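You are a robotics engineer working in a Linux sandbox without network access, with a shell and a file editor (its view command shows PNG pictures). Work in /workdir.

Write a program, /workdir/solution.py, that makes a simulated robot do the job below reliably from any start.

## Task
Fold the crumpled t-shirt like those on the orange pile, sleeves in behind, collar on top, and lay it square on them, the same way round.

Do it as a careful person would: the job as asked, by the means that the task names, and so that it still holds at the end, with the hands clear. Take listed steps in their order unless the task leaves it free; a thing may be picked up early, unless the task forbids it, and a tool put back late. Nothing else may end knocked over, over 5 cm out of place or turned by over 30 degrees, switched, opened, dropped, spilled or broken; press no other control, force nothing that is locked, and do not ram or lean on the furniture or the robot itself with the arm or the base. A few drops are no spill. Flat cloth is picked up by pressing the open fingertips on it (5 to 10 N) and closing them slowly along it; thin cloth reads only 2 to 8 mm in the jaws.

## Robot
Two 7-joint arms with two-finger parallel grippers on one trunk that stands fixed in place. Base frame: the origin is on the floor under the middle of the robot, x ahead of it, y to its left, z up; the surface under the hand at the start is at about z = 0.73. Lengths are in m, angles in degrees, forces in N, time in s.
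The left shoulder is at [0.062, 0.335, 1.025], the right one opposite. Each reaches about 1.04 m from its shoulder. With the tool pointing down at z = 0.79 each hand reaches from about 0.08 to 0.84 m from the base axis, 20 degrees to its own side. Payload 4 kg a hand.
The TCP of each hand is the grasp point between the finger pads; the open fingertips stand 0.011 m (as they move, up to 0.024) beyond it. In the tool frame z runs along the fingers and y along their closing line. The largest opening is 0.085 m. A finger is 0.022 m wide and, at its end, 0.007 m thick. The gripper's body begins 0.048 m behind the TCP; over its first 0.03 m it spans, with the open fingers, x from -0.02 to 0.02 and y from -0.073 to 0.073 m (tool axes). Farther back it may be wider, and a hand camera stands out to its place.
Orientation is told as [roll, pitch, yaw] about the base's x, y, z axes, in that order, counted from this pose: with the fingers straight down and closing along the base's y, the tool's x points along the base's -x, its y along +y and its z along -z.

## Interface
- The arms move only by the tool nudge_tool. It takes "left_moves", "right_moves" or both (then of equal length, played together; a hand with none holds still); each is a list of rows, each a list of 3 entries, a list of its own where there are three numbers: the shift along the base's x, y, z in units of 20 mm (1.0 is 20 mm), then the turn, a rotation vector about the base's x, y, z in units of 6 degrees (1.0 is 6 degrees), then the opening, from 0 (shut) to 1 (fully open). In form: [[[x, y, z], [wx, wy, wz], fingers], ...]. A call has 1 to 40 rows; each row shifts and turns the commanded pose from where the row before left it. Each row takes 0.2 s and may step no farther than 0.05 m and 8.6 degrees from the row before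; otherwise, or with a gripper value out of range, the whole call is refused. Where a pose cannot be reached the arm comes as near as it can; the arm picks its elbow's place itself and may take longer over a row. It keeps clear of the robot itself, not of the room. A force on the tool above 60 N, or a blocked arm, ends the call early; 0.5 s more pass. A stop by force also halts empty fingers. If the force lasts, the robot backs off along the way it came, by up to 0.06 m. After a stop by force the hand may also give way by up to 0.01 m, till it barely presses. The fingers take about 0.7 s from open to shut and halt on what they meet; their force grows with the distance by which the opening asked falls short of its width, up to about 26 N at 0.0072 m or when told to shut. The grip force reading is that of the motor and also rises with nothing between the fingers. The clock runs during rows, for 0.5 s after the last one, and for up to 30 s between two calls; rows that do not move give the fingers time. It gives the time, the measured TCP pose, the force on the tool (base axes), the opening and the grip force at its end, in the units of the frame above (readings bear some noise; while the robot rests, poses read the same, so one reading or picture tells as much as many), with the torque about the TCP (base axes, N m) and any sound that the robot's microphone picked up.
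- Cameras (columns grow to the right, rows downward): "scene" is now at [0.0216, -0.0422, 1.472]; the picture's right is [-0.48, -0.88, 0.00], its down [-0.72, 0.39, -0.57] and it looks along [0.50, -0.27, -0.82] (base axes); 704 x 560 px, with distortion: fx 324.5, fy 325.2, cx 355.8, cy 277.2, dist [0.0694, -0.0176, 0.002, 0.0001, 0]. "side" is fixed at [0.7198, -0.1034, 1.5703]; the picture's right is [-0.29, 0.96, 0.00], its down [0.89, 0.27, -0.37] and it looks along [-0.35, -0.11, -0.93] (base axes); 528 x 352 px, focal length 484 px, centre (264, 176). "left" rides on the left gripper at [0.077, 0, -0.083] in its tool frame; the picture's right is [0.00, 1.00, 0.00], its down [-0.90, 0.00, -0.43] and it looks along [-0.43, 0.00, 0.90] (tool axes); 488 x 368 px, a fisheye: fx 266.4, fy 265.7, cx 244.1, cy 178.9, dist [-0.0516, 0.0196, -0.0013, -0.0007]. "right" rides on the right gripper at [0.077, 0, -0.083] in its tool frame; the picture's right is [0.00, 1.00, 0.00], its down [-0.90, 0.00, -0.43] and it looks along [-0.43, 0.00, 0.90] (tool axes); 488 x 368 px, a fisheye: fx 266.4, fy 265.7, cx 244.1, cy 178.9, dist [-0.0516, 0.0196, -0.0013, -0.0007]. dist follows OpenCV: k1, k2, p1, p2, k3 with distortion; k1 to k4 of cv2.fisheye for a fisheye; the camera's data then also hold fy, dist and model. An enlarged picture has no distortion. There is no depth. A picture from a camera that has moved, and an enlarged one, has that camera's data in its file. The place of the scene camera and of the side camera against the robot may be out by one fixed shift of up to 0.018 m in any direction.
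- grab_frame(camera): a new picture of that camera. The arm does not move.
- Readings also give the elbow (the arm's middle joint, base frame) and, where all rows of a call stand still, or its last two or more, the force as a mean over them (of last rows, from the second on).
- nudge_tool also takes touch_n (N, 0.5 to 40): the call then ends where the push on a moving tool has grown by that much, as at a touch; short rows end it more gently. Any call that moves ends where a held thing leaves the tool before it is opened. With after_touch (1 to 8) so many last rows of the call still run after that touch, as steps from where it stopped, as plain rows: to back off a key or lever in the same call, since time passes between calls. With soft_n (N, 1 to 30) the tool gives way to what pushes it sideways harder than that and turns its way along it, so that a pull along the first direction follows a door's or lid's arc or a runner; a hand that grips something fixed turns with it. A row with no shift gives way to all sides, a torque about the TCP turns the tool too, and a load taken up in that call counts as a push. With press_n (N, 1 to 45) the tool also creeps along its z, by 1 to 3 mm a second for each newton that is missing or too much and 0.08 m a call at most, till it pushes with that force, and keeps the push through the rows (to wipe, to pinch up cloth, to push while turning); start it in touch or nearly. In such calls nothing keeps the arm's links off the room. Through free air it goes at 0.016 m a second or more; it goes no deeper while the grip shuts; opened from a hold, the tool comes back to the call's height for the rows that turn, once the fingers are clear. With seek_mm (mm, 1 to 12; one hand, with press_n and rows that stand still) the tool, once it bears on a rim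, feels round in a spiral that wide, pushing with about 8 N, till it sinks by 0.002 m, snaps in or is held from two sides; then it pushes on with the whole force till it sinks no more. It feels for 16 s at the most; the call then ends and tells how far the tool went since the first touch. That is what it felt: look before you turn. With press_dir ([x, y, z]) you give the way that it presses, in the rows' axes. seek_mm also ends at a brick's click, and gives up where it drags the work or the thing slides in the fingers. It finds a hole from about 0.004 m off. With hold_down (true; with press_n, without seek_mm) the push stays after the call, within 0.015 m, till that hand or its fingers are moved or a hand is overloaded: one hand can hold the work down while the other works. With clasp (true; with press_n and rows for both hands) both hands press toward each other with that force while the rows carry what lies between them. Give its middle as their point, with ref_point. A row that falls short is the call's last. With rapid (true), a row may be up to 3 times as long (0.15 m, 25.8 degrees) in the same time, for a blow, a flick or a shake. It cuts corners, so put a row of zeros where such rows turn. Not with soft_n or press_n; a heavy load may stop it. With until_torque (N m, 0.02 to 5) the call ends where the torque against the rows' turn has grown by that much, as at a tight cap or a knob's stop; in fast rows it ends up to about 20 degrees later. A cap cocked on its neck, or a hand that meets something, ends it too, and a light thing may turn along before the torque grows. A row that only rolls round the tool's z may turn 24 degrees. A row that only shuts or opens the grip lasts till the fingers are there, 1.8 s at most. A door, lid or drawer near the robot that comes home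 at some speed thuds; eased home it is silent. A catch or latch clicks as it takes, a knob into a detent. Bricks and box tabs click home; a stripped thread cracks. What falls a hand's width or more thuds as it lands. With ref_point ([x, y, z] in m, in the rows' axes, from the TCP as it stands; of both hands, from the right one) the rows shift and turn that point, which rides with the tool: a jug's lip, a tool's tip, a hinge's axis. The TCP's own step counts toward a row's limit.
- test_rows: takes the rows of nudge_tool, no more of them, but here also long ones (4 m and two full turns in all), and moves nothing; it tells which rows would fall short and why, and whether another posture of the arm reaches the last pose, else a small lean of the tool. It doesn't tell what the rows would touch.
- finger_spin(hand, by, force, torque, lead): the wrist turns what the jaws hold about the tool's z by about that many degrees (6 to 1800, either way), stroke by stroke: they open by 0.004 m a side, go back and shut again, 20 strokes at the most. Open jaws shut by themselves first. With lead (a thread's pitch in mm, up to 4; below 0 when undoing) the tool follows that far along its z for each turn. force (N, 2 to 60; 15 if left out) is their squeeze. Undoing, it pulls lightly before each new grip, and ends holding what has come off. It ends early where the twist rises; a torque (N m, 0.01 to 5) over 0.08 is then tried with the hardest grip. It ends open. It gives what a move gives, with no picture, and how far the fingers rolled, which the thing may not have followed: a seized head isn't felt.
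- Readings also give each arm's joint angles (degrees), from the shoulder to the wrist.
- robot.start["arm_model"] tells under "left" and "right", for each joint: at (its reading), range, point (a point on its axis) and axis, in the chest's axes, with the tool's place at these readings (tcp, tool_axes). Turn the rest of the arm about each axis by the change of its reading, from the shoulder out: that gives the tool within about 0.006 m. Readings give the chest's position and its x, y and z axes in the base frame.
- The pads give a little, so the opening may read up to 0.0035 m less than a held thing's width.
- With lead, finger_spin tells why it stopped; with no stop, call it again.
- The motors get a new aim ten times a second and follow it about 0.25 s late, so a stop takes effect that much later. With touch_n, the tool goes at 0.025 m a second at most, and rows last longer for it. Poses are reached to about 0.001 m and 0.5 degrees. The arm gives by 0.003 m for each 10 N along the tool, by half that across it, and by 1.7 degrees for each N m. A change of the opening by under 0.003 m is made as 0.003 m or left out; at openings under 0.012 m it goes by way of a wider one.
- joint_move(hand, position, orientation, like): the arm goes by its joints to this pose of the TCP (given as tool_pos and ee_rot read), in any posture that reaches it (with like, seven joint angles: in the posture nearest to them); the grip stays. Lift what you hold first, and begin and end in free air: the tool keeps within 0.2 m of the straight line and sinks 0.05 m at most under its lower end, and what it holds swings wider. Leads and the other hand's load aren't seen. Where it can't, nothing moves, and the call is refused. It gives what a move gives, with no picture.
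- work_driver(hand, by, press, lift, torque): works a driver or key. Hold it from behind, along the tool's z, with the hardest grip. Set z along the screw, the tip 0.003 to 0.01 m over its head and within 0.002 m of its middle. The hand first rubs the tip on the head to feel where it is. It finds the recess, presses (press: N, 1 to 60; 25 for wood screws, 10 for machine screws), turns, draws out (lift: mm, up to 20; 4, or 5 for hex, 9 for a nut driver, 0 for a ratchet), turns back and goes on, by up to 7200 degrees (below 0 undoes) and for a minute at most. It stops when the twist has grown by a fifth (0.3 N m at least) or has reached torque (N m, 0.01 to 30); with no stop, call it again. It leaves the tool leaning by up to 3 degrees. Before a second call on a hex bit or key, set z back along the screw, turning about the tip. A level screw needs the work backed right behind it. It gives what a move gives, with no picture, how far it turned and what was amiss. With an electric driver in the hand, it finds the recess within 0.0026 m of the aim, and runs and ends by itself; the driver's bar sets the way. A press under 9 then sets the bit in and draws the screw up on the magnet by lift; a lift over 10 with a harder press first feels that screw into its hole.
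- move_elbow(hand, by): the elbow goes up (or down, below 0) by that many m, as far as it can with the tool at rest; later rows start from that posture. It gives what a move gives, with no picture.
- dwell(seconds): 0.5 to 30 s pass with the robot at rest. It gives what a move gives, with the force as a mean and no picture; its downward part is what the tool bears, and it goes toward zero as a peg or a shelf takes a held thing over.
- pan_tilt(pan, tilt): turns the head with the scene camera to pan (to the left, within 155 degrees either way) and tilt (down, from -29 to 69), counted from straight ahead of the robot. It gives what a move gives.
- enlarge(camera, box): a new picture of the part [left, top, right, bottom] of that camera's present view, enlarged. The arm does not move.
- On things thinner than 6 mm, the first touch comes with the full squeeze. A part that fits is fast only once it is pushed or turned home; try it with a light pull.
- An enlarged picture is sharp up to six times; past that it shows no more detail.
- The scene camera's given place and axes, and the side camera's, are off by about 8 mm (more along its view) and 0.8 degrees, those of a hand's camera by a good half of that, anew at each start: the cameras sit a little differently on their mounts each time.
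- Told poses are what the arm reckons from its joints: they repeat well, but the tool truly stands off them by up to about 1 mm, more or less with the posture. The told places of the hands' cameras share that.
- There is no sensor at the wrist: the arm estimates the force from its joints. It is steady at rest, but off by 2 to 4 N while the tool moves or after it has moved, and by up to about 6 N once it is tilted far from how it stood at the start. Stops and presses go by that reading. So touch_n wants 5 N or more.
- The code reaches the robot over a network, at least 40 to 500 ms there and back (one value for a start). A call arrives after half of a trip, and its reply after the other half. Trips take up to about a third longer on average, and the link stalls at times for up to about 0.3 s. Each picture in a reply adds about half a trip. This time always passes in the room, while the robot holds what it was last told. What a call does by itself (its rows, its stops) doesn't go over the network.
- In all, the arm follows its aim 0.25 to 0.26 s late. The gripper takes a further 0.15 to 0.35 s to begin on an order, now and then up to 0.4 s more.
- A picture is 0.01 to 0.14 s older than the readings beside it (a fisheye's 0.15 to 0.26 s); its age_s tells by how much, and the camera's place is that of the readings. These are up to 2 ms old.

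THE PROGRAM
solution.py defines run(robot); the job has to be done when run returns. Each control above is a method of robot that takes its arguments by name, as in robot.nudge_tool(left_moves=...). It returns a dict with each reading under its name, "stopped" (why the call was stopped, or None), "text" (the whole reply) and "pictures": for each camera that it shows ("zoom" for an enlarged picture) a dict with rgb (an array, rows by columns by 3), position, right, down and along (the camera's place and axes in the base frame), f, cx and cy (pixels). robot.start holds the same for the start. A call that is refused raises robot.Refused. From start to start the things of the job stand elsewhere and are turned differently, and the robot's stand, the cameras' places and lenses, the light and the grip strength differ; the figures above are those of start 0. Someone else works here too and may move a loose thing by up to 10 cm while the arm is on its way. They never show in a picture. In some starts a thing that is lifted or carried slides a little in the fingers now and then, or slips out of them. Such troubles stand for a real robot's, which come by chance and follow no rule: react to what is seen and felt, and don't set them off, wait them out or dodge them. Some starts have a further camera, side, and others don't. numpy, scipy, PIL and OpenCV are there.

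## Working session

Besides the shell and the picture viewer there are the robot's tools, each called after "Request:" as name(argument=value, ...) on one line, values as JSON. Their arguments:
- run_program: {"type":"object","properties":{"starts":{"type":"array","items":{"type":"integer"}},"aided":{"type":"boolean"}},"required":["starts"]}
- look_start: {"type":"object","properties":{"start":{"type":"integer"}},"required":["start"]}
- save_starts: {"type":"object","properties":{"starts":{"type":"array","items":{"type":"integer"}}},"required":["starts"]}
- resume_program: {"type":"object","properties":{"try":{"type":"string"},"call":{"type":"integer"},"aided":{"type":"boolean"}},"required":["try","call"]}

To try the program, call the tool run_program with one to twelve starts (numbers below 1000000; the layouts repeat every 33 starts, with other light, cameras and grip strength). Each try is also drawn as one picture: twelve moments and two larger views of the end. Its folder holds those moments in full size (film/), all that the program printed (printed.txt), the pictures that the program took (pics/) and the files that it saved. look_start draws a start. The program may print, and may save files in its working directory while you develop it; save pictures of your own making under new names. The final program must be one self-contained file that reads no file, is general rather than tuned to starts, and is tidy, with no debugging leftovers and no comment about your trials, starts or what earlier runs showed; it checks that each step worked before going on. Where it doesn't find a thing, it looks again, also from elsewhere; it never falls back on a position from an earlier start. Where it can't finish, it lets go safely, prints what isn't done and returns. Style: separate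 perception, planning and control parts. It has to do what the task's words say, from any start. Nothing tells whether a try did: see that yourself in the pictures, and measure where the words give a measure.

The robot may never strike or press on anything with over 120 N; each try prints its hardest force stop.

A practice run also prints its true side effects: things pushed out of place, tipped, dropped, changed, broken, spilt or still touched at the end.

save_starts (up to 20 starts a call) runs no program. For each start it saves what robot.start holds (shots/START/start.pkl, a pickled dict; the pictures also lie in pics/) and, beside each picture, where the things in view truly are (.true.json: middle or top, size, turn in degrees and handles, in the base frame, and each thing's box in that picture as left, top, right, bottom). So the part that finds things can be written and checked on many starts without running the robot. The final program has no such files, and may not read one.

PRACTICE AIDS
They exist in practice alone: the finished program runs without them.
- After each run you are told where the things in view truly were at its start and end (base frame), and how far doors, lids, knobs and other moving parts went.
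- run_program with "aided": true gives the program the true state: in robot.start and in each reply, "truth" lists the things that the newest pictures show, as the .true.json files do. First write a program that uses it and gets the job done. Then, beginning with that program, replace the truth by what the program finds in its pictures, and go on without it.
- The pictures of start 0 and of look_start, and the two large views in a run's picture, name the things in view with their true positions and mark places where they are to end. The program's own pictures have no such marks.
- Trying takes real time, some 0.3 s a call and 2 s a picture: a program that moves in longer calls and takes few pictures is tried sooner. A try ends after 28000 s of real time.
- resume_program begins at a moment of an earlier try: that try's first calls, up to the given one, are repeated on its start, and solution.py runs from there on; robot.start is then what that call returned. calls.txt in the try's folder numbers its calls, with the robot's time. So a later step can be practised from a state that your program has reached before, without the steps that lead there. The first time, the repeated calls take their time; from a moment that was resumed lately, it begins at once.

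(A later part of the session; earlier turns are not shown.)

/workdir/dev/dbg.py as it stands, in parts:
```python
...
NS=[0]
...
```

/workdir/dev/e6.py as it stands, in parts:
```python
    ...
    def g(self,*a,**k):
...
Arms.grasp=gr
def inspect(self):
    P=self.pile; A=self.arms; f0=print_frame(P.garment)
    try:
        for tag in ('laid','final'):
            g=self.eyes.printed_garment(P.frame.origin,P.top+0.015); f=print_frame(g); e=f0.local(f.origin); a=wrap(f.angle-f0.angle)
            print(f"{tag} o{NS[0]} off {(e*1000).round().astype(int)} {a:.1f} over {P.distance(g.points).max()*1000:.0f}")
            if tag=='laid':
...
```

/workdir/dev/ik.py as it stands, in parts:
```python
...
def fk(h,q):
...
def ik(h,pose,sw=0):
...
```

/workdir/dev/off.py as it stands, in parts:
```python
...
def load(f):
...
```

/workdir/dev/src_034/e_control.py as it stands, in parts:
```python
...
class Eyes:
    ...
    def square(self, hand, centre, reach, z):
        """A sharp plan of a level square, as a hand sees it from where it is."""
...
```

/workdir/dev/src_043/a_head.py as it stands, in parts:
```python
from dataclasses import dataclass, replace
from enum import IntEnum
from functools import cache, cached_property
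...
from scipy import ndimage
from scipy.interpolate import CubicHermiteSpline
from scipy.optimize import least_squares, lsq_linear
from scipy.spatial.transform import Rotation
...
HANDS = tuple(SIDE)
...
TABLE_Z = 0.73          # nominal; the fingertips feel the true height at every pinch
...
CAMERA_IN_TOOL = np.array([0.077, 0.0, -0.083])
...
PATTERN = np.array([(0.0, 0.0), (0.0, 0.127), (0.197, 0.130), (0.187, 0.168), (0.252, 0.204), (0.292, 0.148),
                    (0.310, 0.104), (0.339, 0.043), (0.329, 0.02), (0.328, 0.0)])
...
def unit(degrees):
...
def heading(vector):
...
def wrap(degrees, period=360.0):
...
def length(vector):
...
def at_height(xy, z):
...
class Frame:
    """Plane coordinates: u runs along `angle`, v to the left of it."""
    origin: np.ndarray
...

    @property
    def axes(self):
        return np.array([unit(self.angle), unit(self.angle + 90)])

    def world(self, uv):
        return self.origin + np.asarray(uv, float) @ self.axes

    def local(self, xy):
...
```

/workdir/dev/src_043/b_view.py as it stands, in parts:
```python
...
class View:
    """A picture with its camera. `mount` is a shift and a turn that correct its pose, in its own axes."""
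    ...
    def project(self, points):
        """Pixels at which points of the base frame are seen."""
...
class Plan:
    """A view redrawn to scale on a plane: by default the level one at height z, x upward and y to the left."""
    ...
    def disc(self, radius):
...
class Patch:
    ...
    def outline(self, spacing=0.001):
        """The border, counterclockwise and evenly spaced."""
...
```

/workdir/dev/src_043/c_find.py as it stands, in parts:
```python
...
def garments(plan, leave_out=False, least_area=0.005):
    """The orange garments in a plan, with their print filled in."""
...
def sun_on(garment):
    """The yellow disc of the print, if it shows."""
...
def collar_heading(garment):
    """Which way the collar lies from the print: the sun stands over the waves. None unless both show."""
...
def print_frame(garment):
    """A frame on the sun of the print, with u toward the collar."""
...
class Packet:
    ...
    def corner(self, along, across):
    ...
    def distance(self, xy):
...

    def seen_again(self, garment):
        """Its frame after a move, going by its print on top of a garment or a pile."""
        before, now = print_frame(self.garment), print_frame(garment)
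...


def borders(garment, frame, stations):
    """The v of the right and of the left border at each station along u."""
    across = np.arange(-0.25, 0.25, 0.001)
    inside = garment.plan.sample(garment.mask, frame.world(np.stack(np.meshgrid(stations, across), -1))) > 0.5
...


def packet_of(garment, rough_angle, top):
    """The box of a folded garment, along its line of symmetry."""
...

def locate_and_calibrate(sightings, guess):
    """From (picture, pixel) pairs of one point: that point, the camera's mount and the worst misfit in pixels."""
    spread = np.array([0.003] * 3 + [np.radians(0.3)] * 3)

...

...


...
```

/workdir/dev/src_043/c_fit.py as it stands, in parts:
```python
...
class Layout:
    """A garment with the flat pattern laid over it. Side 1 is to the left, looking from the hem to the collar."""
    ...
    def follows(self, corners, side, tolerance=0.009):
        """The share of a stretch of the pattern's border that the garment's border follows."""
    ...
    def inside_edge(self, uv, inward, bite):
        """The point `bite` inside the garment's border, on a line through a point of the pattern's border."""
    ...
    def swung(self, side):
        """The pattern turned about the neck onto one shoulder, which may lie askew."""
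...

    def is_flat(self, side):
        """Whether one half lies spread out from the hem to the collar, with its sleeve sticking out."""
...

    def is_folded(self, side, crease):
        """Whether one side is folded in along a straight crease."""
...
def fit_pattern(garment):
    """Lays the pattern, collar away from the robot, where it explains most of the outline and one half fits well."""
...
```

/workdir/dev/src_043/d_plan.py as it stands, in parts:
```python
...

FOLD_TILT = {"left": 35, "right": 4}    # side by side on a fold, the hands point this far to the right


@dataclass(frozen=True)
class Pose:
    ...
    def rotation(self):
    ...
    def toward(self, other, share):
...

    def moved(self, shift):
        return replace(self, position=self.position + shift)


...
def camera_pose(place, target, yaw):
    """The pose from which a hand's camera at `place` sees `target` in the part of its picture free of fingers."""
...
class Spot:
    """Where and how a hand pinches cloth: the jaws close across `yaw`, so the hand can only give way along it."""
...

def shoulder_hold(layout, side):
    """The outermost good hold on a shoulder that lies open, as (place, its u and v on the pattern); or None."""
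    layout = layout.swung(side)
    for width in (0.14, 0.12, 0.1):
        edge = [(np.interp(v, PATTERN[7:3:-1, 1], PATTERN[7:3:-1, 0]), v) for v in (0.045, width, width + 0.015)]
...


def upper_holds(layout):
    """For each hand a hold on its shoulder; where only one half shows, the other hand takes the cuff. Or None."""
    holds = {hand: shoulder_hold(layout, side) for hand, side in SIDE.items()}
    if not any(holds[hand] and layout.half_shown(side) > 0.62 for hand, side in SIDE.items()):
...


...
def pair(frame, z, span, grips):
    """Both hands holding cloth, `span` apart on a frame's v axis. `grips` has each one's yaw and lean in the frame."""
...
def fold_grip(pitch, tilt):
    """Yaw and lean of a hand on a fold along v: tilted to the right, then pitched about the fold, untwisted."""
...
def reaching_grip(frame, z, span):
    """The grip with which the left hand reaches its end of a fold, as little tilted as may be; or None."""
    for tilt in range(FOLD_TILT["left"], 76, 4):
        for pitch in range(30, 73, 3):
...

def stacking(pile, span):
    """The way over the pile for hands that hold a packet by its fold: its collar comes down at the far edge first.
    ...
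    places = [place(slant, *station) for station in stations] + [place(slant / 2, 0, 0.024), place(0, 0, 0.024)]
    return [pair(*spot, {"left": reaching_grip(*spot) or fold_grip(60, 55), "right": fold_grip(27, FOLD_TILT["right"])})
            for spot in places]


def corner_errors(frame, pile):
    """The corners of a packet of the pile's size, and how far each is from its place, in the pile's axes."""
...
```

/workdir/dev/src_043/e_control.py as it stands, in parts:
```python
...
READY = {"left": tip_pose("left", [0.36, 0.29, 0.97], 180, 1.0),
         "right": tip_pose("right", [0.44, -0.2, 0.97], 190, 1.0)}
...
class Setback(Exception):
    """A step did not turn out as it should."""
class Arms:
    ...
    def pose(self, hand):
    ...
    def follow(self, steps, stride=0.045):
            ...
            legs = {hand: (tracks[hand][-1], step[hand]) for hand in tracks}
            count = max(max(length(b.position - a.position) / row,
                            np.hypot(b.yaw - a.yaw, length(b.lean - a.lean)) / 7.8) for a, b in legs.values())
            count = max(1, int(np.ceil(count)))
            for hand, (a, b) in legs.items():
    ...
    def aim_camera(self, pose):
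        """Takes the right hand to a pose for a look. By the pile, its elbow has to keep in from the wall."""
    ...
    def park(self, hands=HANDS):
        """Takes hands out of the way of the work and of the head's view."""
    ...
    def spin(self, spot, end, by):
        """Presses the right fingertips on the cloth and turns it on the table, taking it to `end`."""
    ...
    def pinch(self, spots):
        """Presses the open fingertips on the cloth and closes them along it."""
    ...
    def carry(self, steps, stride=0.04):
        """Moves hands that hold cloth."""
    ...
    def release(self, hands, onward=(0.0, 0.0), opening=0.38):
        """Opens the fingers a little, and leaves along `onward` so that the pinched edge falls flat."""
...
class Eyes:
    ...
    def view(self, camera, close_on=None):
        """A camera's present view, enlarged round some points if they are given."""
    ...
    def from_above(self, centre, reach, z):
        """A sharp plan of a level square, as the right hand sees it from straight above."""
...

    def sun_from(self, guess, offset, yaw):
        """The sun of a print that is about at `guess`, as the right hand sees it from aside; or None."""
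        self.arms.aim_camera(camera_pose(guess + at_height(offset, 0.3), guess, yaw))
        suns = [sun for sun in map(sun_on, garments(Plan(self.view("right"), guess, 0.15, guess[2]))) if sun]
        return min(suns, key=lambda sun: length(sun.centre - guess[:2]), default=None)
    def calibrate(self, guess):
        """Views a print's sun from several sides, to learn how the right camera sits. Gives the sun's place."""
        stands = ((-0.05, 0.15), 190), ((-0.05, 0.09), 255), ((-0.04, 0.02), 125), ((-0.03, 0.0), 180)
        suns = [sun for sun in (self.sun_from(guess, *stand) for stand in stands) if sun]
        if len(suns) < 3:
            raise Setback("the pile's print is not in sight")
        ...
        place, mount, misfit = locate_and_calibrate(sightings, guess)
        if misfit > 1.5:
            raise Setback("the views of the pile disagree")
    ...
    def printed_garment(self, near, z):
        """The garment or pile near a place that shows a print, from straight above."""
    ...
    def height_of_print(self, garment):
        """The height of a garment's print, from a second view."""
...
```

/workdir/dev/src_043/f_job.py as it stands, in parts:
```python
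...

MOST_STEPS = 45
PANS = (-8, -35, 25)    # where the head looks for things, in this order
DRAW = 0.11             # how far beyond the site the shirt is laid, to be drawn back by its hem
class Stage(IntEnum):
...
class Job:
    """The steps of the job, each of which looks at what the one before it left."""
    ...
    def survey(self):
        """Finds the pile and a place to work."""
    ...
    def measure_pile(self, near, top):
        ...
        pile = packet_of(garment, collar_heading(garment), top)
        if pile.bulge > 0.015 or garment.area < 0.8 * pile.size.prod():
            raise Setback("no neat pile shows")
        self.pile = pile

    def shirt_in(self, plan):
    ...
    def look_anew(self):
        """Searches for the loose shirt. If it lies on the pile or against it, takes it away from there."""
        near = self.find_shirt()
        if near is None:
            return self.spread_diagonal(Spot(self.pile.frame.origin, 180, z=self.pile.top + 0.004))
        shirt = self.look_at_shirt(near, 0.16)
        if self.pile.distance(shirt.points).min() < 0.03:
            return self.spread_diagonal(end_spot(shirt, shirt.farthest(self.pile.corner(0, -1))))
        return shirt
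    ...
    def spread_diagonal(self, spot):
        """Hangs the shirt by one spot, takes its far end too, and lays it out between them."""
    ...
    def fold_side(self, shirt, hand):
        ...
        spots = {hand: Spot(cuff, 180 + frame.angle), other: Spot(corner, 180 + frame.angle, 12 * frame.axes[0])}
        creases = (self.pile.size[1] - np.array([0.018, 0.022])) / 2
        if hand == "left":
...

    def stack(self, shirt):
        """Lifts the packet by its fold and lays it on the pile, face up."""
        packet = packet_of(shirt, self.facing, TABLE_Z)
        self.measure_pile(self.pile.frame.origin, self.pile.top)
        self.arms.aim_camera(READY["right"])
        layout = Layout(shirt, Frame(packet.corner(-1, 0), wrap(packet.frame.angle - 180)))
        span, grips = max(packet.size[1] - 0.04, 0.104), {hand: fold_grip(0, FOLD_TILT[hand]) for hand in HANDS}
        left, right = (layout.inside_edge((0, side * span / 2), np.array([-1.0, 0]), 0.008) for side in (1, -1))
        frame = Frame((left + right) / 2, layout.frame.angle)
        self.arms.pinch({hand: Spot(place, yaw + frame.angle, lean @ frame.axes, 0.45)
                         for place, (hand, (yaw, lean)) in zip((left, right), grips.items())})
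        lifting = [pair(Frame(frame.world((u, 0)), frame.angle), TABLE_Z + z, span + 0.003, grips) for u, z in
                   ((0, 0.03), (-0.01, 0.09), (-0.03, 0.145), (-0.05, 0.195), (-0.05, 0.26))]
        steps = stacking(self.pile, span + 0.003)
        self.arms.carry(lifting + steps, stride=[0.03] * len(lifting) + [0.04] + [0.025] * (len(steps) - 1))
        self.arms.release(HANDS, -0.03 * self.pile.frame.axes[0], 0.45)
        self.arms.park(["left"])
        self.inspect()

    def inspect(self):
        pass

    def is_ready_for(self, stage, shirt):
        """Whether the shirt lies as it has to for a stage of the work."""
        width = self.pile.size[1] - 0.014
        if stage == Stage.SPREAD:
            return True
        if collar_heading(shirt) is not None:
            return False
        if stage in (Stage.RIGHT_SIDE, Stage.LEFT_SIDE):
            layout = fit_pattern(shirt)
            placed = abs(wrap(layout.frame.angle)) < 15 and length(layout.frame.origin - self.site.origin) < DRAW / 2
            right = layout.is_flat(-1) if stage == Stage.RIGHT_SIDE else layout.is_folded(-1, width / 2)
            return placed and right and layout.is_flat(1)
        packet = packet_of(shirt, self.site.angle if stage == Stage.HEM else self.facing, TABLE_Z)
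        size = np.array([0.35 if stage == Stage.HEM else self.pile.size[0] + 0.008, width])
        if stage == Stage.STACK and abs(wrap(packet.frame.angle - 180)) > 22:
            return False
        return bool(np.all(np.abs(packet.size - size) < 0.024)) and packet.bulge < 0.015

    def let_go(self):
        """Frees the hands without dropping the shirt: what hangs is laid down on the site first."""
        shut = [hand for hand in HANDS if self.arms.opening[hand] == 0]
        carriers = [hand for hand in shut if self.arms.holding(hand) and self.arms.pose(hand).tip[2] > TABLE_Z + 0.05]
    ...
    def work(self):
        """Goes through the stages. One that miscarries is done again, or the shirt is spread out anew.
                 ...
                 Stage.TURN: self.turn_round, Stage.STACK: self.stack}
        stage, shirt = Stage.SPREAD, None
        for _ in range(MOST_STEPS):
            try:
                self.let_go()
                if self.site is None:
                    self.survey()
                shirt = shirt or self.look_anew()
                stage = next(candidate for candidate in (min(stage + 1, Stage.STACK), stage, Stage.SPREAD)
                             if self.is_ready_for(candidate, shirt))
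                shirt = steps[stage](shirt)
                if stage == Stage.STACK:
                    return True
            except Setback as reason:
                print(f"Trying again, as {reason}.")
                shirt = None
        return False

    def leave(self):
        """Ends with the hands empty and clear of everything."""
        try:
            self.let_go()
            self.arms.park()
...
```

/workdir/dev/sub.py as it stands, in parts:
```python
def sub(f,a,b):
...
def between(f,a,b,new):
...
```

View /workdir/dev/v/a.png

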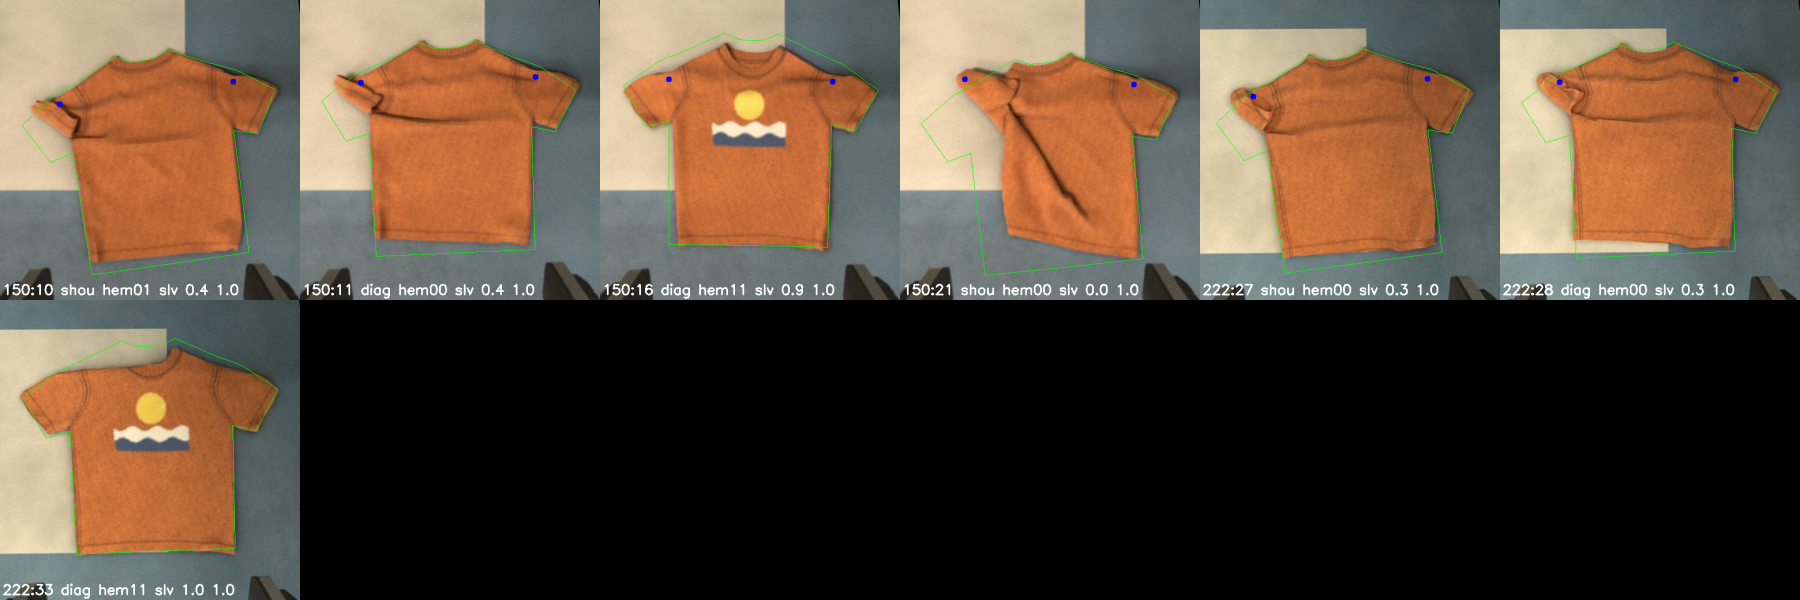

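```bash
cd /workdir && python3 - <<'E'
exec(open('dev/sub.py').read())
# head
sub('a_head.py','''from dataclasses import dataclass, replace
''','''"""Folds a crumpled t-shirt and lays it square on a pile of folded ones.

The shirt is spread by hanging it from two ends and then from its shoulders. Lying on its face, it has both sides and
then its lower half folded onto its back. The packet is spun round, lifted by its fold and laid face up on the pile.
Each step starts from a fresh look, and one that miscarries is done again. Lengths are in m, angles in degrees.
"""
from dataclasses import dataclass, replace
''')
sub('a_head.py','from scipy.interpolate import CubicHermiteSpline\n','')
sub('a_head.py',', lsq_linear','')
# perception
between('c_find.py','''
    def seen_again(''','''

def borders(''','''
    @property
    def is_tidy(self):
        """Whether the cloth fills its box, with nothing sticking out."""
        return self.bulge < 0.015 and self.garment.area > 0.85 * self.size.prod()
''')
sub('c_find.py','''def locate_and_calibrate(''','''def creasing(garment):
    """How steep the steepest shading is on the plain cloth round a garment's print."""
    plan, uv = garment.plan, print_frame(garment).local(garment.plan.grid)
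    plain = garment.mask & (plan.red > 0.8 * np.median(plan.red[garment.mask]))
    chest = ndimage.binary_erosion(plain, plan.disc(0.004)) & np.all(np.abs(uv) < [0.047, 0.055], axis=-1)
    slope = ndimage.gaussian_gradient_magnitude(plan.light, 0.0015 / plan.cell) / plan.cell
    return float(np.percentile(slope[chest], 99)) if chest.any() else np.inf


@dataclass(frozen=True)
class Lie:
    """How a shirt lies on the pile. `frame` is on its print, and `goal` is where the print of the one below lies."""
    frame: Frame
    goal: Frame
    misfit: float       # the farthest that a corner is from its place
    overhang: float
    creased: bool

    @property
    def is_neat(self):
        return self.misfit < 0.02 and self.overhang < 0.017 and not self.creased


def lie_of(garment, pile):
    frame, goal = print_frame(garment), print_frame(pile.garment)
    corners = np.array([pile.corner(along, across) for along in (-1, 1) for across in (-1, 1)])
    misfit = np.linalg.norm(frame.world(goal.local(corners)) - corners, axis=1).max()
    return Lie(frame, goal, float(misfit), float(pile.distance(garment.points).max()),
               creasing(garment) > creasing(pile.garment) + 20)


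def locate_and_calibrate(''')
sub('c_fit.py','''    def is_flat(self, side):''','''    def shows_sleeve(self, side):
        return self.follows(PATTERN[2:6], side, 0.014) > 0.6

    def is_flat(self, side):''')
# planning
sub('d_plan.py','''    def moved(self, shift):''','''    def turn_to(self, other):
        """The turn on the way to another pose, reckoned at the pace of its fastest part."""
        way = [self.toward(other, share).rotation for share in np.linspace(0, 1, 6)]
        return 5 * np.degrees(max((b * a.inv()).magnitude() for a, b in zip(way, way[1:])))

    def moved(self, shift):''')
sub('d_plan.py','''FOLD_TILT = {"left": 35, "right": 4}    # side by side on a fold, the hands point this far to the right


''','')
sub('d_plan.py','range(FOLD_TILT["left"], 76, 4)','range(39, 76, 4)')
sub('d_plan.py','''    return [pair(*spot, {"left": reaching_grip(*spot) or fold_grip(60, 55), "right": fold_grip(27, FOLD_TILT["right"])})
            for spot in places]
''','''    return [pair(*spot, {"left": reaching_grip(*spot) or fold_grip(60, 55), "right": fold_grip(25, 12)})
            for spot in places]
''')
s=open('dev/src/d_plan.py').read(); s=s[:s.index('def corner_errors')]+'''def stroke(lie):
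    """Where to press on a shirt on the pile and where to take that place, so that the cloth is drawn, not pushed."""
    shift = lie.frame.local(lie.goal.world((0.002, 0)))
    if lie.creased:
        shift[0] = max(shift[0], 0.008)
    place = np.array([np.copysign(0.025, shift[0] + 0.004), 0])
    return lie.frame.world(place), lie.frame.world(place + shift + 0.006 * unit(heading(shift)))
'''; open('dev/src/d_plan.py','w').write(s)
sub('d_plan.py','''def shoulder_hold(layout, side):
    """The outermost good hold on a shoulder that lies open, as (place, its u and v on the pattern); or None."""
    layout = layout.swung(side)
    for width in (0.14, 0.12, 0.1):''','''def shoulder_hold(layout, side, again):
    """The outermost good hold on a shoulder that lies open, as (place, its u and v on the pattern); or None.
    A sleeve that stayed twisted the time before is left to dangle."""
    layout = layout.swung(side)
    for width in (0.095,) if again and not layout.shows_sleeve(side) else (0.14, 0.12, 0.1):''')
sub('d_plan.py','def upper_holds(layout):','def upper_holds(layout, again):')
sub('d_plan.py','shoulder_hold(layout, side) for','shoulder_hold(layout, side, again) for')
# control
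sub('e_control.py','''            count = max(max(length(b.position - a.position) / row,
                            np.hypot(b.yaw - a.yaw, length(b.lean - a.lean)) / 7.8) for a, b in legs.values())
''','''            count = max(max(length(b.position - a.position) / row, a.turn_to(b) / 7.8) for a, b in legs.values())
''')
# job
sub('f_job.py','''MOST_STEPS = 45
''','''MOST_STEPS = 60
STEPS_TO_REDO = 16      # a shirt is taken off the pile again only with this many steps in hand
''')
sub('f_job.py','''        if pile.bulge > 0.015 or garment.area < 0.8 * pile.size.prod():
            raise Setback("no neat pile shows")
        self.pile = pile
''','''        if not pile.is_tidy:
            raise Setback("no neat pile shows")
        self.pile = pile

    def check_pile(self):
        """Measures the pile once more, as it may have been moved."""
        try:
            self.measure_pile(self.pile.frame.origin, self.pile.top)
        except Setback:
            self.survey()

    def pile_is_covered(self):
        """Whether cloth lies on top of the pile."""
        found = garments(self.eyes.from_above(self.pile.frame.origin, 0.15, self.pile.top + 0.015))
        if not found:
            return False
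        garment = min(found, key=lambda patch: length(patch.centre - self.pile.frame.origin))
        return collar_heading(garment) is None or self.eyes.height_of_print(garment) > self.pile.top + 0.01
''')
sub('f_job.py','''        if near is None:
            return self.spread_diagonal(Spot(self.pile.frame.origin, 180, z=self.pile.top + 0.004))
''','''        if near is None:
            if not self.pile_is_covered():
                raise Setback("the shirt is nowhere in sight")
            return self.spread_diagonal(Spot(self.pile.frame.world((0.03, 0)), 180, z=self.pile.top + 0.008))
''')
sub('f_job.py','''upper_holds(layout)
        if holds and self.shakes < (1 if face_up else 2):''','''upper_holds(layout, self.shakes == 1)
        if holds and self.shakes < (1 if face_up else 3):''')
sub('f_job.py','np.array([0.018, 0.022])','np.array([0.014, 0.018])')
between('f_job.py','    def stack(self, shirt):','    def is_ready_for','''    def stack(self, shirt):
        """Lifts the packet by its fold and lays it on the pile, face up."""
        packet = packet_of(shirt, self.facing, TABLE_Z)
        self.check_pile()
        self.arms.aim_camera(READY["right"])
        layout = Layout(shirt, Frame(packet.corner(-1, 0), wrap(packet.frame.angle - 180)))
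        span, grips = max(packet.size[1] - 0.04, 0.104), {"left": fold_grip(0, 35), "right": fold_grip(0, 4)}
        left, right = (layout.inside_edge((0, side * span / 2), np.array([-1.0, 0]), 0.008) for side in (1, -1))
        frame = Frame((left + right) / 2, layout.frame.angle)
        self.arms.pinch({hand: Spot(place, yaw + frame.angle, lean @ frame.axes, 0.45)
                         for place, (hand, (yaw, lean)) in zip((left, right), grips.items())})
        lifting = [pair(Frame(frame.world((u, 0)), frame.angle), TABLE_Z + z, span + 0.003, grips) for u, z in
                   ((0, 0.03), (-0.01, 0.09), (-0.03, 0.145), (-0.05, 0.195), (-0.05, 0.26))]
        steps = stacking(self.pile, span + 0.003)
        self.arms.carry(lifting + steps, stride=[0.03] * len(lifting) + [0.04] + [0.025] * (len(steps) - 1))
        self.arms.release(HANDS, -0.03 * self.pile.frame.axes[0], 0.45)
        self.arms.park(["left"])

    def square_up(self):
        """Strokes the shirt on the pile smooth and into place. True if it is then seen to lie there neatly."""
        for tolerance in (0.008, 0.013, None):
            garment = self.eyes.printed_garment(self.pile.frame.origin, self.pile.top + 0.015)
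            lie = lie_of(garment, self.pile)
            if tolerance is None or lie.misfit > 0.06 or (lie.is_neat and lie.misfit < tolerance):
                break
            place, end = stroke(lie)
            self.arms.spin(Spot(place, 180, opening=1.0, z=self.pile.top + 0.008), end,
                           wrap(lie.goal.angle - lie.frame.angle))
        return lie.is_neat and 0.01 < self.eyes.height_of_print(garment) - self.pile.top < 0.045

''')
between('f_job.py','    def is_ready_for','    def let_go','''    def is_ready_for(self, stage, shirt):
        """Whether the shirt lies as it has to for a stage of the work.
        It is folded narrower than the pile, as it widens a little while it hangs."""
        width = self.pile.size[1] - 0.01
        if stage == Stage.SPREAD:
            return True
        if collar_heading(shirt) is not None:
            return False
        if stage in (Stage.RIGHT_SIDE, Stage.LEFT_SIDE):
            layout = fit_pattern(shirt)
            placed = abs(wrap(layout.frame.angle)) < 15 and length(layout.frame.origin - self.site.origin) < DRAW / 2
            right = layout.is_flat(-1) if stage == Stage.RIGHT_SIDE else layout.is_folded(-1, width / 2)
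            return placed and right and layout.is_flat(1)
        packet = packet_of(shirt, self.site.angle if stage == Stage.HEM else self.facing, TABLE_Z)
        if stage == Stage.STACK and abs(wrap(packet.frame.angle - 180)) > 22:
            return False
        size = [PATTERN[:, 0].max() + 0.012, width - 0.001] if stage == Stage.HEM else \\
            [self.pile.size[0] + 0.008, width + 0.003]
        return packet.is_tidy and bool(np.all(np.abs(packet.size - size) < [0.022, 0.012]))

''')
between('f_job.py','''        stage, shirt = Stage.SPREAD, None
''','''    def leave''','''        stage, shirt = Stage.SPREAD, None
        for steps_left in range(MOST_STEPS, 0, -1):
            try:
                self.let_go()
                if self.site is None:
                    self.survey()
                shirt = shirt or self.look_anew()
                stage = next(candidate for candidate in (min(stage + 1, Stage.STACK), stage, Stage.SPREAD)
                             if self.is_ready_for(candidate, shirt))
                shirt = steps[stage](shirt)
                if stage == Stage.STACK:
                    neat = self.square_up()
                    if neat or steps_left < STEPS_TO_REDO:
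                        return neat
                    raise Setback("the shirt does not lie neatly on the pile")
            except Setback as reason:
                print(f"Trying again, as {reason}.")
                shirt = None
        return False

''')
E
cat > /tmp/t5.py <<'E'
import sys; sys.argv=['x']; __name__='m'
exec(open('/workdir/dev/off.py').read())
import re
def G(d,k):
    p=load(glob.glob(f'{d}/o_{int(k):02d}*.pkl')[0]); return max(garments(p),key=lambda g:g.area)
for d in sorted(glob.glob('/workdir/runs/04[23]_*')):
    t=open(d+'/printed.txt').read()
    if 'final' not in t: continue
    n=int(re.findall(r'^laid o(\d+)',t,re.M)[-1]); g=G(d,n-1); P=packet_of(g,collar_heading(g),0.785)
    st=G(d,re.findall(r'^hem o(\d+) t=\d+ -?\d',t,re.M)[-1]); k=packet_of(st,0,0.73)
    print(d[-3:],P.size.round(3),'fill %.2f strip fill %.2f'%(g.area/P.size.prod(),st.area/k.size.prod()),*[f'| {l.misfit*1000:.0f} {l.overhang*1000:.0f} {int(l.creased)} {int(l.is_neat)}' for l in (lie_of(G(d,k),P) for k in (n,n+1))])
E
python3 /tmp/t5.py
```

```text
167 [0.168 0.159] fill 0.82 strip fill 0.97 | 28 25 0 0 | 18 26 0 0
171 [0.166 0.158] fill 0.82 strip fill 0.96 | 21 15 0 0 | 11 13 0 1
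173 [0.174 0.165] fill 0.82 strip fill 0.95 | 20 36 1 0 | 21 36 1 0
179 [0.164 0.156] fill 0.82 strip fill 0.96 | 15 22 1 0 | 12 20 1 0
183 [0.165 0.156] fill 0.82 strip fill 0.97 | 27 20 0 0 | 7 18 0 0
184 [0.164 0.156] fill 0.82 strip fill 0.96 | 25 26 0 0 | 13 26 0 0
189 [0.164 0.155] fill 0.82 strip fill 0.97 | 23 21 0 0 | 6 18 1 0
191 [0.164 0.156] fill 0.82 strip fill 0.94 | 24 25 0 0 | 14 20 0 0
198 [0.167 0.16 ] fill 0.82 strip fill 0.97 | 3 10 0 1 | 5 9 0 1
199 [0.165 0.156] fill 0.82 strip fill 0.98 | 35 12 0 0 | 12 10 0 1
204 [0.173 0.164] fill 0.82 strip fill 0.97 | 15 13 0 1 | 6 11 0 1
206 [0.168 0.16 ] fill 0.82 strip fill 0.96 | 17 10 0 1 | 6 7 0 1
209 [0.168 0.159] fill 0.82 strip fill 0.96 | 7 11 0 1 | 5 10 0 1
224 [0.17  0.161] fill 0.82 strip fill 0.98 | 18 4 0 1 | 10 7 0 1
226 [0.167 0.158] fill 0.82 strip fill 0.97 | 19 11 0 1 | 10 11 0 1
```

```bash
cd /workdir && cat > /tmp/t6.py <<'E'
import sys; sys.argv=['x']; __name__='m'
exec(open('/workdir/dev/off.py').read())
import re
for d in sorted(glob.glob('/workdir/runs/04[123]_*')):
    t=open(d+'/printed.txt').read(); m=re.findall(r'^stack o(\d+)',t,re.M)
    if not m: continue
    p=load(glob.glob(f'{d}/o_{int(m[0])+1:02d}*.pkl')[0]); g=max(garments(p),key=lambda g:g.area); P=packet_of(g,collar_heading(g),0.785)
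    pic=p.view.picture; told=np.array([pic['right'],pic['down'],pic['along']])
    hull=cv2.contourArea(cv2.convexHull(g.outline().astype(np.float32)))
    h=re.findall(r'^hem o\d+ t=\d+ -?\d+ \[(\d+) (\d+)',t,re.M)
    print(d[-3:],P.size.round(3),'top %.4f'%(p.z+0.008),'dpos',((p.view.position-pic['position'])*1000).round(1),'rot',Rotation.from_matrix(p.view.axes@told.T).as_rotvec(degrees=True).round(2),'hull %.2f'%(hull/P.size.prod()),'sun %.0f'%(sun_on(g).area*1e6),h[-1])
E
python3 /tmp/t6.py
```

```text
134 [0.166 0.158] top 0.7861 dpos [-2.  -1.1 -0.3] rot [ 0.15 -0.08 -0.03] hull 0.91 sun 1907 ('357', '151')
138 [0.165 0.158] top 0.7859 dpos [1.2 0.5 0.1] rot [-0.02  0.02  0.  ] hull 0.91 sun 1891 ('352', '153')
140 [0.168 0.16 ] top 0.7869 dpos [ 3.7 -4.1  0.4] rot [-0.18 -0.22 -0.06] hull 0.90 sun 1897 ('360', '154')
146 [0.165 0.157] top 0.7856 dpos [ 3.6 -1.2  0.3] rot [-0.16 -0.07 -0.02] hull 0.91 sun 1863 ('356', '151')
151 [0.167 0.158] top 0.7823 dpos [ 0.3  1.4 -0. ] rot [-0.02  0.07  0.02] hull 0.91 sun 1891 ('350', '145')
156 [0.167 0.158] top 0.7866 dpos [ 0.4 -3.5  0. ] rot [-0.02 -0.18 -0.05] hull 0.91 sun 1935 ('353', '156')
158 [0.167 0.159] top 0.7862 dpos [-6.  -2.6 -0.6] rot [ 0.28 -0.13 -0.03] hull 0.91 sun 1876 ('357', '152')
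167 [0.168 0.159] top 0.7870 dpos [-1.7 -3.3 -0.3] rot [ 0.15 -0.18 -0.04] hull 0.91 sun 1896 ('347', '152')
171 [0.166 0.158] top 0.7841 dpos [-2.   0.3 -0.2] rot [0.11 0.02 0.01] hull 0.92 sun 1870 ('352', '155')
173 [0.174 0.165] top 0.7852 dpos [-1.4  1.9 -0.3] rot [0.13 0.1  0.03] hull 0.91 sun 2060 ('365', '161')
179 [0.164 0.156] top 0.7862 dpos [-0.3  0.3 -0. ] rot [ 0.05 -0.   -0.  ] hull 0.91 sun 1856 ('348', '150')
183 [0.165 0.156] top 0.7861 dpos [ 2.  -2.9  0.2] rot [-0.05 -0.15 -0.03] hull 0.91 sun 1855 ('346', '149')
184 [0.164 0.156] top 0.7865 dpos [-1.  -0.7 -0.1] rot [ 0.09 -0.05 -0.01] hull 0.91 sun 1833 ('350', '148')
189 [0.164 0.155] top 0.7857 dpos [-0.2  0.3 -0.1] rot [0.05 0.01 0.  ] hull 0.91 sun 1771 ('347', '145')
191 [0.164 0.156] top 0.7862 dpos [-2.   1.  -0.3] rot [0.13 0.05 0.01] hull 0.91 sun 1855 ('351', '154')
198 [0.167 0.16 ] top 0.7840 dpos [-3.2 -2.7 -0.4] rot [ 0.26 -0.16 -0.04] hull 0.91 sun 1871 ('354', '140')
199 [0.165 0.156] top 0.7867 dpos [ 2.1 -2.6  0.2] rot [-0.1  -0.15 -0.04] hull 0.91 sun 1789 ('348', '136')
204 [0.173 0.164] top 0.7846 dpos [-1.3  3.7 -0.3] rot [0.09 0.19 0.05] hull 0.91 sun 2010 ('365', '140')
206 [0.168 0.16 ] top 0.7831 dpos [ 5.6 -1.4  0.5] rot [-0.37 -0.09 -0.03] hull 0.91 sun 1967 ('353', '144')
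209 [0.168 0.159] top 0.7848 dpos [-3.2 -1.2 -0.4] rot [ 0.19 -0.07 -0.02] hull 0.91 sun 1846 ('359', '147')
222 [0.167 0.158] top 0.7858 dpos [ 4.4 -2.9  0.3] rot [-0.14 -0.18 -0.04] hull 0.91 sun 1874 ('353', '143')
224 [0.17  0.162] top 0.7862 dpos [ 1.4 -3.6  0.2] rot [-0.12 -0.19 -0.05] hull 0.91 sun 1895 ('355', '142')
226 [0.167 0.158] top 0.7862 dpos [ 1.3 -3.4  0.2] rot [-0.06 -0.18 -0.05] hull 0.91 sun 1934 ('351', '138')
```

```bash
cd /workdir && cat > /tmp/t7.py <<'E'
import sys; sys.argv=['x']; __name__='m'
exec(open('/workdir/dev/off.py').read())
import re,json
for s in ('042_start173','043_start204','043_start224','043_start206','042_start189','042_start179','043_start198'):
    d='/workdir/runs/'+s; t=open(d+'/printed.txt').read(); m=re.findall(r'^stack o(\d+)',t,re.M)
    p=load(glob.glob(f'{d}/o_{int(m[0])+1:02d}*.pkl')[0]); pic=p.view.picture
    fs=[f for f in sorted(glob.glob(d+'/pics/*_right.json')) if np.allclose(json.load(open(f))['position'],pic['position'],atol=3e-4)]
    j=json.load(open(fs[-1] if len(fs)==1 else fs[-3] if len(fs)>3 else fs[0])); f=fs[0]; j=json.load(open(f)); j['rgb']=cv2.imread(f[:-4]+'png')[...,::-1]; j.setdefault('f',j.get('fx'))
    v=View(j); q=Plan(v,p.extra['centre'],0.15,p.z,p.cell); g=max(garments(q),key=lambda g:g.area); g2=max(garments(p),key=lambda g:g.area)
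    print(s[-3:],'raw',packet_of(g,0,0.785).size.round(3),'zoom',packet_of(g2,0,0.785).size.round(3),{k:j[k] for k in ('f','fy','cx','cy','dist') if k in j},'z',pic['position'][2])
E
python3 /tmp/t7.py
```

```text
173 raw [0.172 0.166] zoom [0.174 0.165] {'f': 266.4, 'fy': 265.7, 'cx': 244.1, 'cy': 178.9, 'dist': [-0.0516, 0.0196, -0.0013, -0.0007]} z 1.1022
204 raw [0.171 0.165] zoom [0.173 0.165] {'f': 266.4, 'fy': 265.7, 'cx': 244.1, 'cy': 178.9, 'dist': [-0.0516, 0.0196, -0.0013, -0.0007]} z 1.101Traceback (most recent call last):
  File "/tmp/t7.py", line 8, in <module>
    j=json.load(open(fs[-1] if len(fs)==1 else fs[-3] if len(fs)>3 else fs[0])); f=fs[0]; j=json.load(open(f)); j['rgb']=cv2.imread(f[:-4]+'png')[...,::-1]; j.setdefault('f',j.get('fx'))
                                                                        ~~^^^
IndexError: list index out of range
```

```bash
cd /workdir && python3 - <<'E'
exec(open('dev/sub.py').read())
between('e_control.py','    def sun_from(','        suns = [sun for sun in map(sun_on','''    def sun_from(self, guess, offset, yaw, aside=0.0):
        """The sun of a print that is about at `guess`, or None. The right hand's camera stands off it by `offset`,
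        and aims `aside` to the left of it."""
        self.arms.aim_camera(camera_pose(guess + at_height(offset, 0.3), guess + [0, aside, 0], yaw))
''')
sub('e_control.py','''        stands = ((-0.05, 0.15), 190), ((-0.05, 0.09), 255), ((-0.04, 0.02), 125), ((-0.03, 0.0), 180)
''','''        stands = (((-0.05, 0.17), 190, 0.15), ((-0.05, 0.15), 190, -0.15), ((-0.05, 0.09), 255), ((-0.04, 0.02), 125),
                  ((-0.03, 0.0), 180))
''')
sub('e_control.py','len(suns) < 3','len(suns) < 4')
sub('e_control.py','misfit > 1.5','misfit > 2.5')
sub('c_find.py','spread = np.array([0.003] * 3 + [np.radians(0.3)] * 3)','spread = np.array([0.003, 0.003, 0.006] + [np.radians(0.3)] * 3)')
sub('c_find.py','''        return self.bulge < 0.015 and self.garment.area > 0.85 * self.size.prod()
''','''        hull = cv2.contourArea(cv2.convexHull(self.garment.outline().astype(np.float32)))
        return self.bulge < 0.015 and hull > 0.86 * self.size.prod() and self.garment.area > 0.84 * hull
''')
E
cat > /tmp/t8.py <<'E'
import sys; sys.argv=['x']; __name__='m'
exec(open('/workdir/dev/ik.py').read())
import json
base=json.load(open('/workdir/runs/043_start204/pics/000_right.json')); base['rgb']=np.zeros((368,488,3),np.uint8)
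def pic(pose):
    R=pose.rotation.as_matrix()@np.diag([-1,1,-1]); d=dict(base)
    d.update(position=pose.position+R@CAMERA_IN_TOOL,right=R@[0,1,0],down=R@[-.903,0,-.43],along=R@[-.43,0,.903]); return d
rng=np.random.default_rng(0); g=np.array([.585,-.43,.786])
new=(((-0.05, 0.17), 190, 0.15), ((-0.05, 0.15), 190, -0.15), ((-0.05, 0.09), 255,0), ((-0.04, 0.02), 125,0),((-0.03, 0.0), 180,0))
old=((-0.05, 0.15), 190,0), ((-0.05, 0.09), 255,0), ((-0.04, 0.02), 125,0), ((-0.03, 0.0), 180,0)
for name,st in(('old',old),('new',new)):
    P=[pic(camera_pose(g+at_height(o,.3),g+[0,a,0],y)) for o,y,a in st]; E=[]
    for _ in range(60):
        m=rng.normal(size=6)*[.003,.003,.006,.005,.005,.005]
        S=[(p,View(p,m).project(g+rng.normal(size=3)*.0005)+rng.normal(size=2)*.25) for p in P]
        pl,mm,mis=locate_and_calibrate(S,g+.005); E.append(np.r_[(mm-m)[2]*1000,(pl-g)*1000,mis])
    print(name,np.sqrt(np.mean(np.square(E),0)).round(2),np.max(E,0)[-1].round(2),[View(p).project(g).round().tolist() for p in P])
for px,py in((.56,-.336),(.56,-.536),(.71,-.536),(.71,-.386)):
    g=np.array([px-.025,py,.786])
    for o,y,a in new[:2]:
        p=camera_pose(g+at_height(o,.3),g+[0,a,0],y); r=ik('right',p,np.interp(p.position[1],[-.3,-.15],[25,8])); print(px,py,p.position.round(2),p.lean.round(),r,fk('right',r[0])[2][3].round(2))
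for d,k in (('043_start222',18),('043_start222',15),('042_start191',14),('042_start171',14),('042_start171',16)):
    p=load(glob.glob(f'/workdir/runs/{d}/o_{k:02d}*.pkl')[0]); g=max(garments(p),key=lambda g:g.area); P=packet_of(g,0,.73); h=cv2.contourArea(cv2.convexHull(g.outline().astype(np.float32))); print(d,k,'%.2f %.2f'%(h/P.size.prod(),g.area/h),P.is_tidy)
E
python3 /tmp/t8.py
```

```text
old [4.82 0.5  0.48 1.41 0.51] 0.95 [[245.0, 110.0], [245.0, 112.0], [244.0, 112.0], [244.0, 112.0]]
new [1.21 0.59 0.44 1.51 0.56] 1.55 [[360.0, 137.0], [160.0, 95.0], [245.0, 112.0], [244.0, 112.0], [244.0, 112.0]]
0.56 -0.336 [ 0.44 -0.18  0.98] [20. -2.] ([40, 7, 12, 116, 15, 41, -28], 0.0) [ 0.1  -0.3   1.44]
0.56 -0.336 [ 0.43 -0.26  1.02] [ 18. -43.] ([59, 21, 20, 107, 39, 73, -48], 0.0) [ 0.14 -0.2   1.42]
0.56 -0.536 [ 0.44 -0.38  0.98] [20. -2.] ([15, 2, 25, 122, -4, 36, 22], 0.0) [ 0.08 -0.33  1.45]
0.56 -0.536 [ 0.43 -0.46  1.02] [ 18. -43.] ([37, 9, 25, 124, 56, 54, -40], 0.0) [ 0.12 -0.29  1.44]
0.71 -0.536 [ 0.59 -0.38  0.98] [20. -2.] ([12, 21, 25, 98, -15, 43, 29], 0.0) [ 0.21 -0.3   1.42]
0.71 -0.536 [ 0.58 -0.46  1.02] [ 18. -43.] ([27, 27, 25, 99, 45, 51, -24], 0.0) [ 0.24 -0.25  1.4 ]
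0.71 -0.386 [ 0.59 -0.23  0.98] [20. -2.] ([26, 22, 17, 95, -1, 44, -1], 0.0) [ 0.21 -0.27  1.41]
0.71 -0.386 [ 0.58 -0.31  1.02] [ 18. -43.] ([43, 32, 25, 89, 37, 65, -29], 0.0) [ 0.23 -0.18  1.38]
043_start222 18 0.86 0.93 False
043_start222 15 0.98 0.97 True
042_start191 14 0.95 0.94 True
042_start171 14 0.93 0.95 True
042_start171 16 0.91 0.90 True
```

```bash
cd /workdir && python3 - <<'E'
exec(open('dev/sub.py').read())
sub('e_control.py','((-0.05, 0.15), 190, -0.15)','((-0.05, 0.06), 190, -0.13)')
sub('c_find.py','hull > 0.86 *','hull > 0.87 *')
s=open('/workdir/dev/e6.py').read()
s=s[:s.index('def inspect')]+'''_lo=lie_of
def lie_of(g,P):
    l=_lo(g,P); e=l.goal.local(l.frame.origin)
    print(f"laid o{NS[0]} off {(e*1000).round().astype(int)} {wrap(l.frame.angle-l.goal.angle):.0f} mis {l.misfit*1000:.0f} over {l.overhang*1000:.0f} cr {creasing(g)-creasing(P.garment):.0f}"); return l
_lc=locate_and_calibrate
def locate_and_calibrate(*a):
    r=_lc(*a); print(f'   cal z {r[0][2]:.3f} along {r[1][2]*1000:.0f} mis {r[2]:.1f}'); return r
_su=Job.square_up
def su(self):
    ok=_su(self); print(f"final o{NS[0]} {ok} pile {(self.pile.size*1000).round().astype(int)}")
    if FORCE and not hasattr(self,'forced') and self.pile.frame.origin[0]<0.63: self.forced=1; return False
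    return ok
Job.square_up=su
FORCE=True
MOST_STEPS=30
'''
open('/workdir/dev/e6.py','w').write(s)
E
sh dev/mk.sh dev/e6.py dev/g_run.py; awk 'length>120' dev/src/*.py; python3 -m pyflakes <(cat dev/src/*.py dev/g_run.py) 2>&1 | head
```

```text
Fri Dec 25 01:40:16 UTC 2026
python3.13: No module named pyflakes
```

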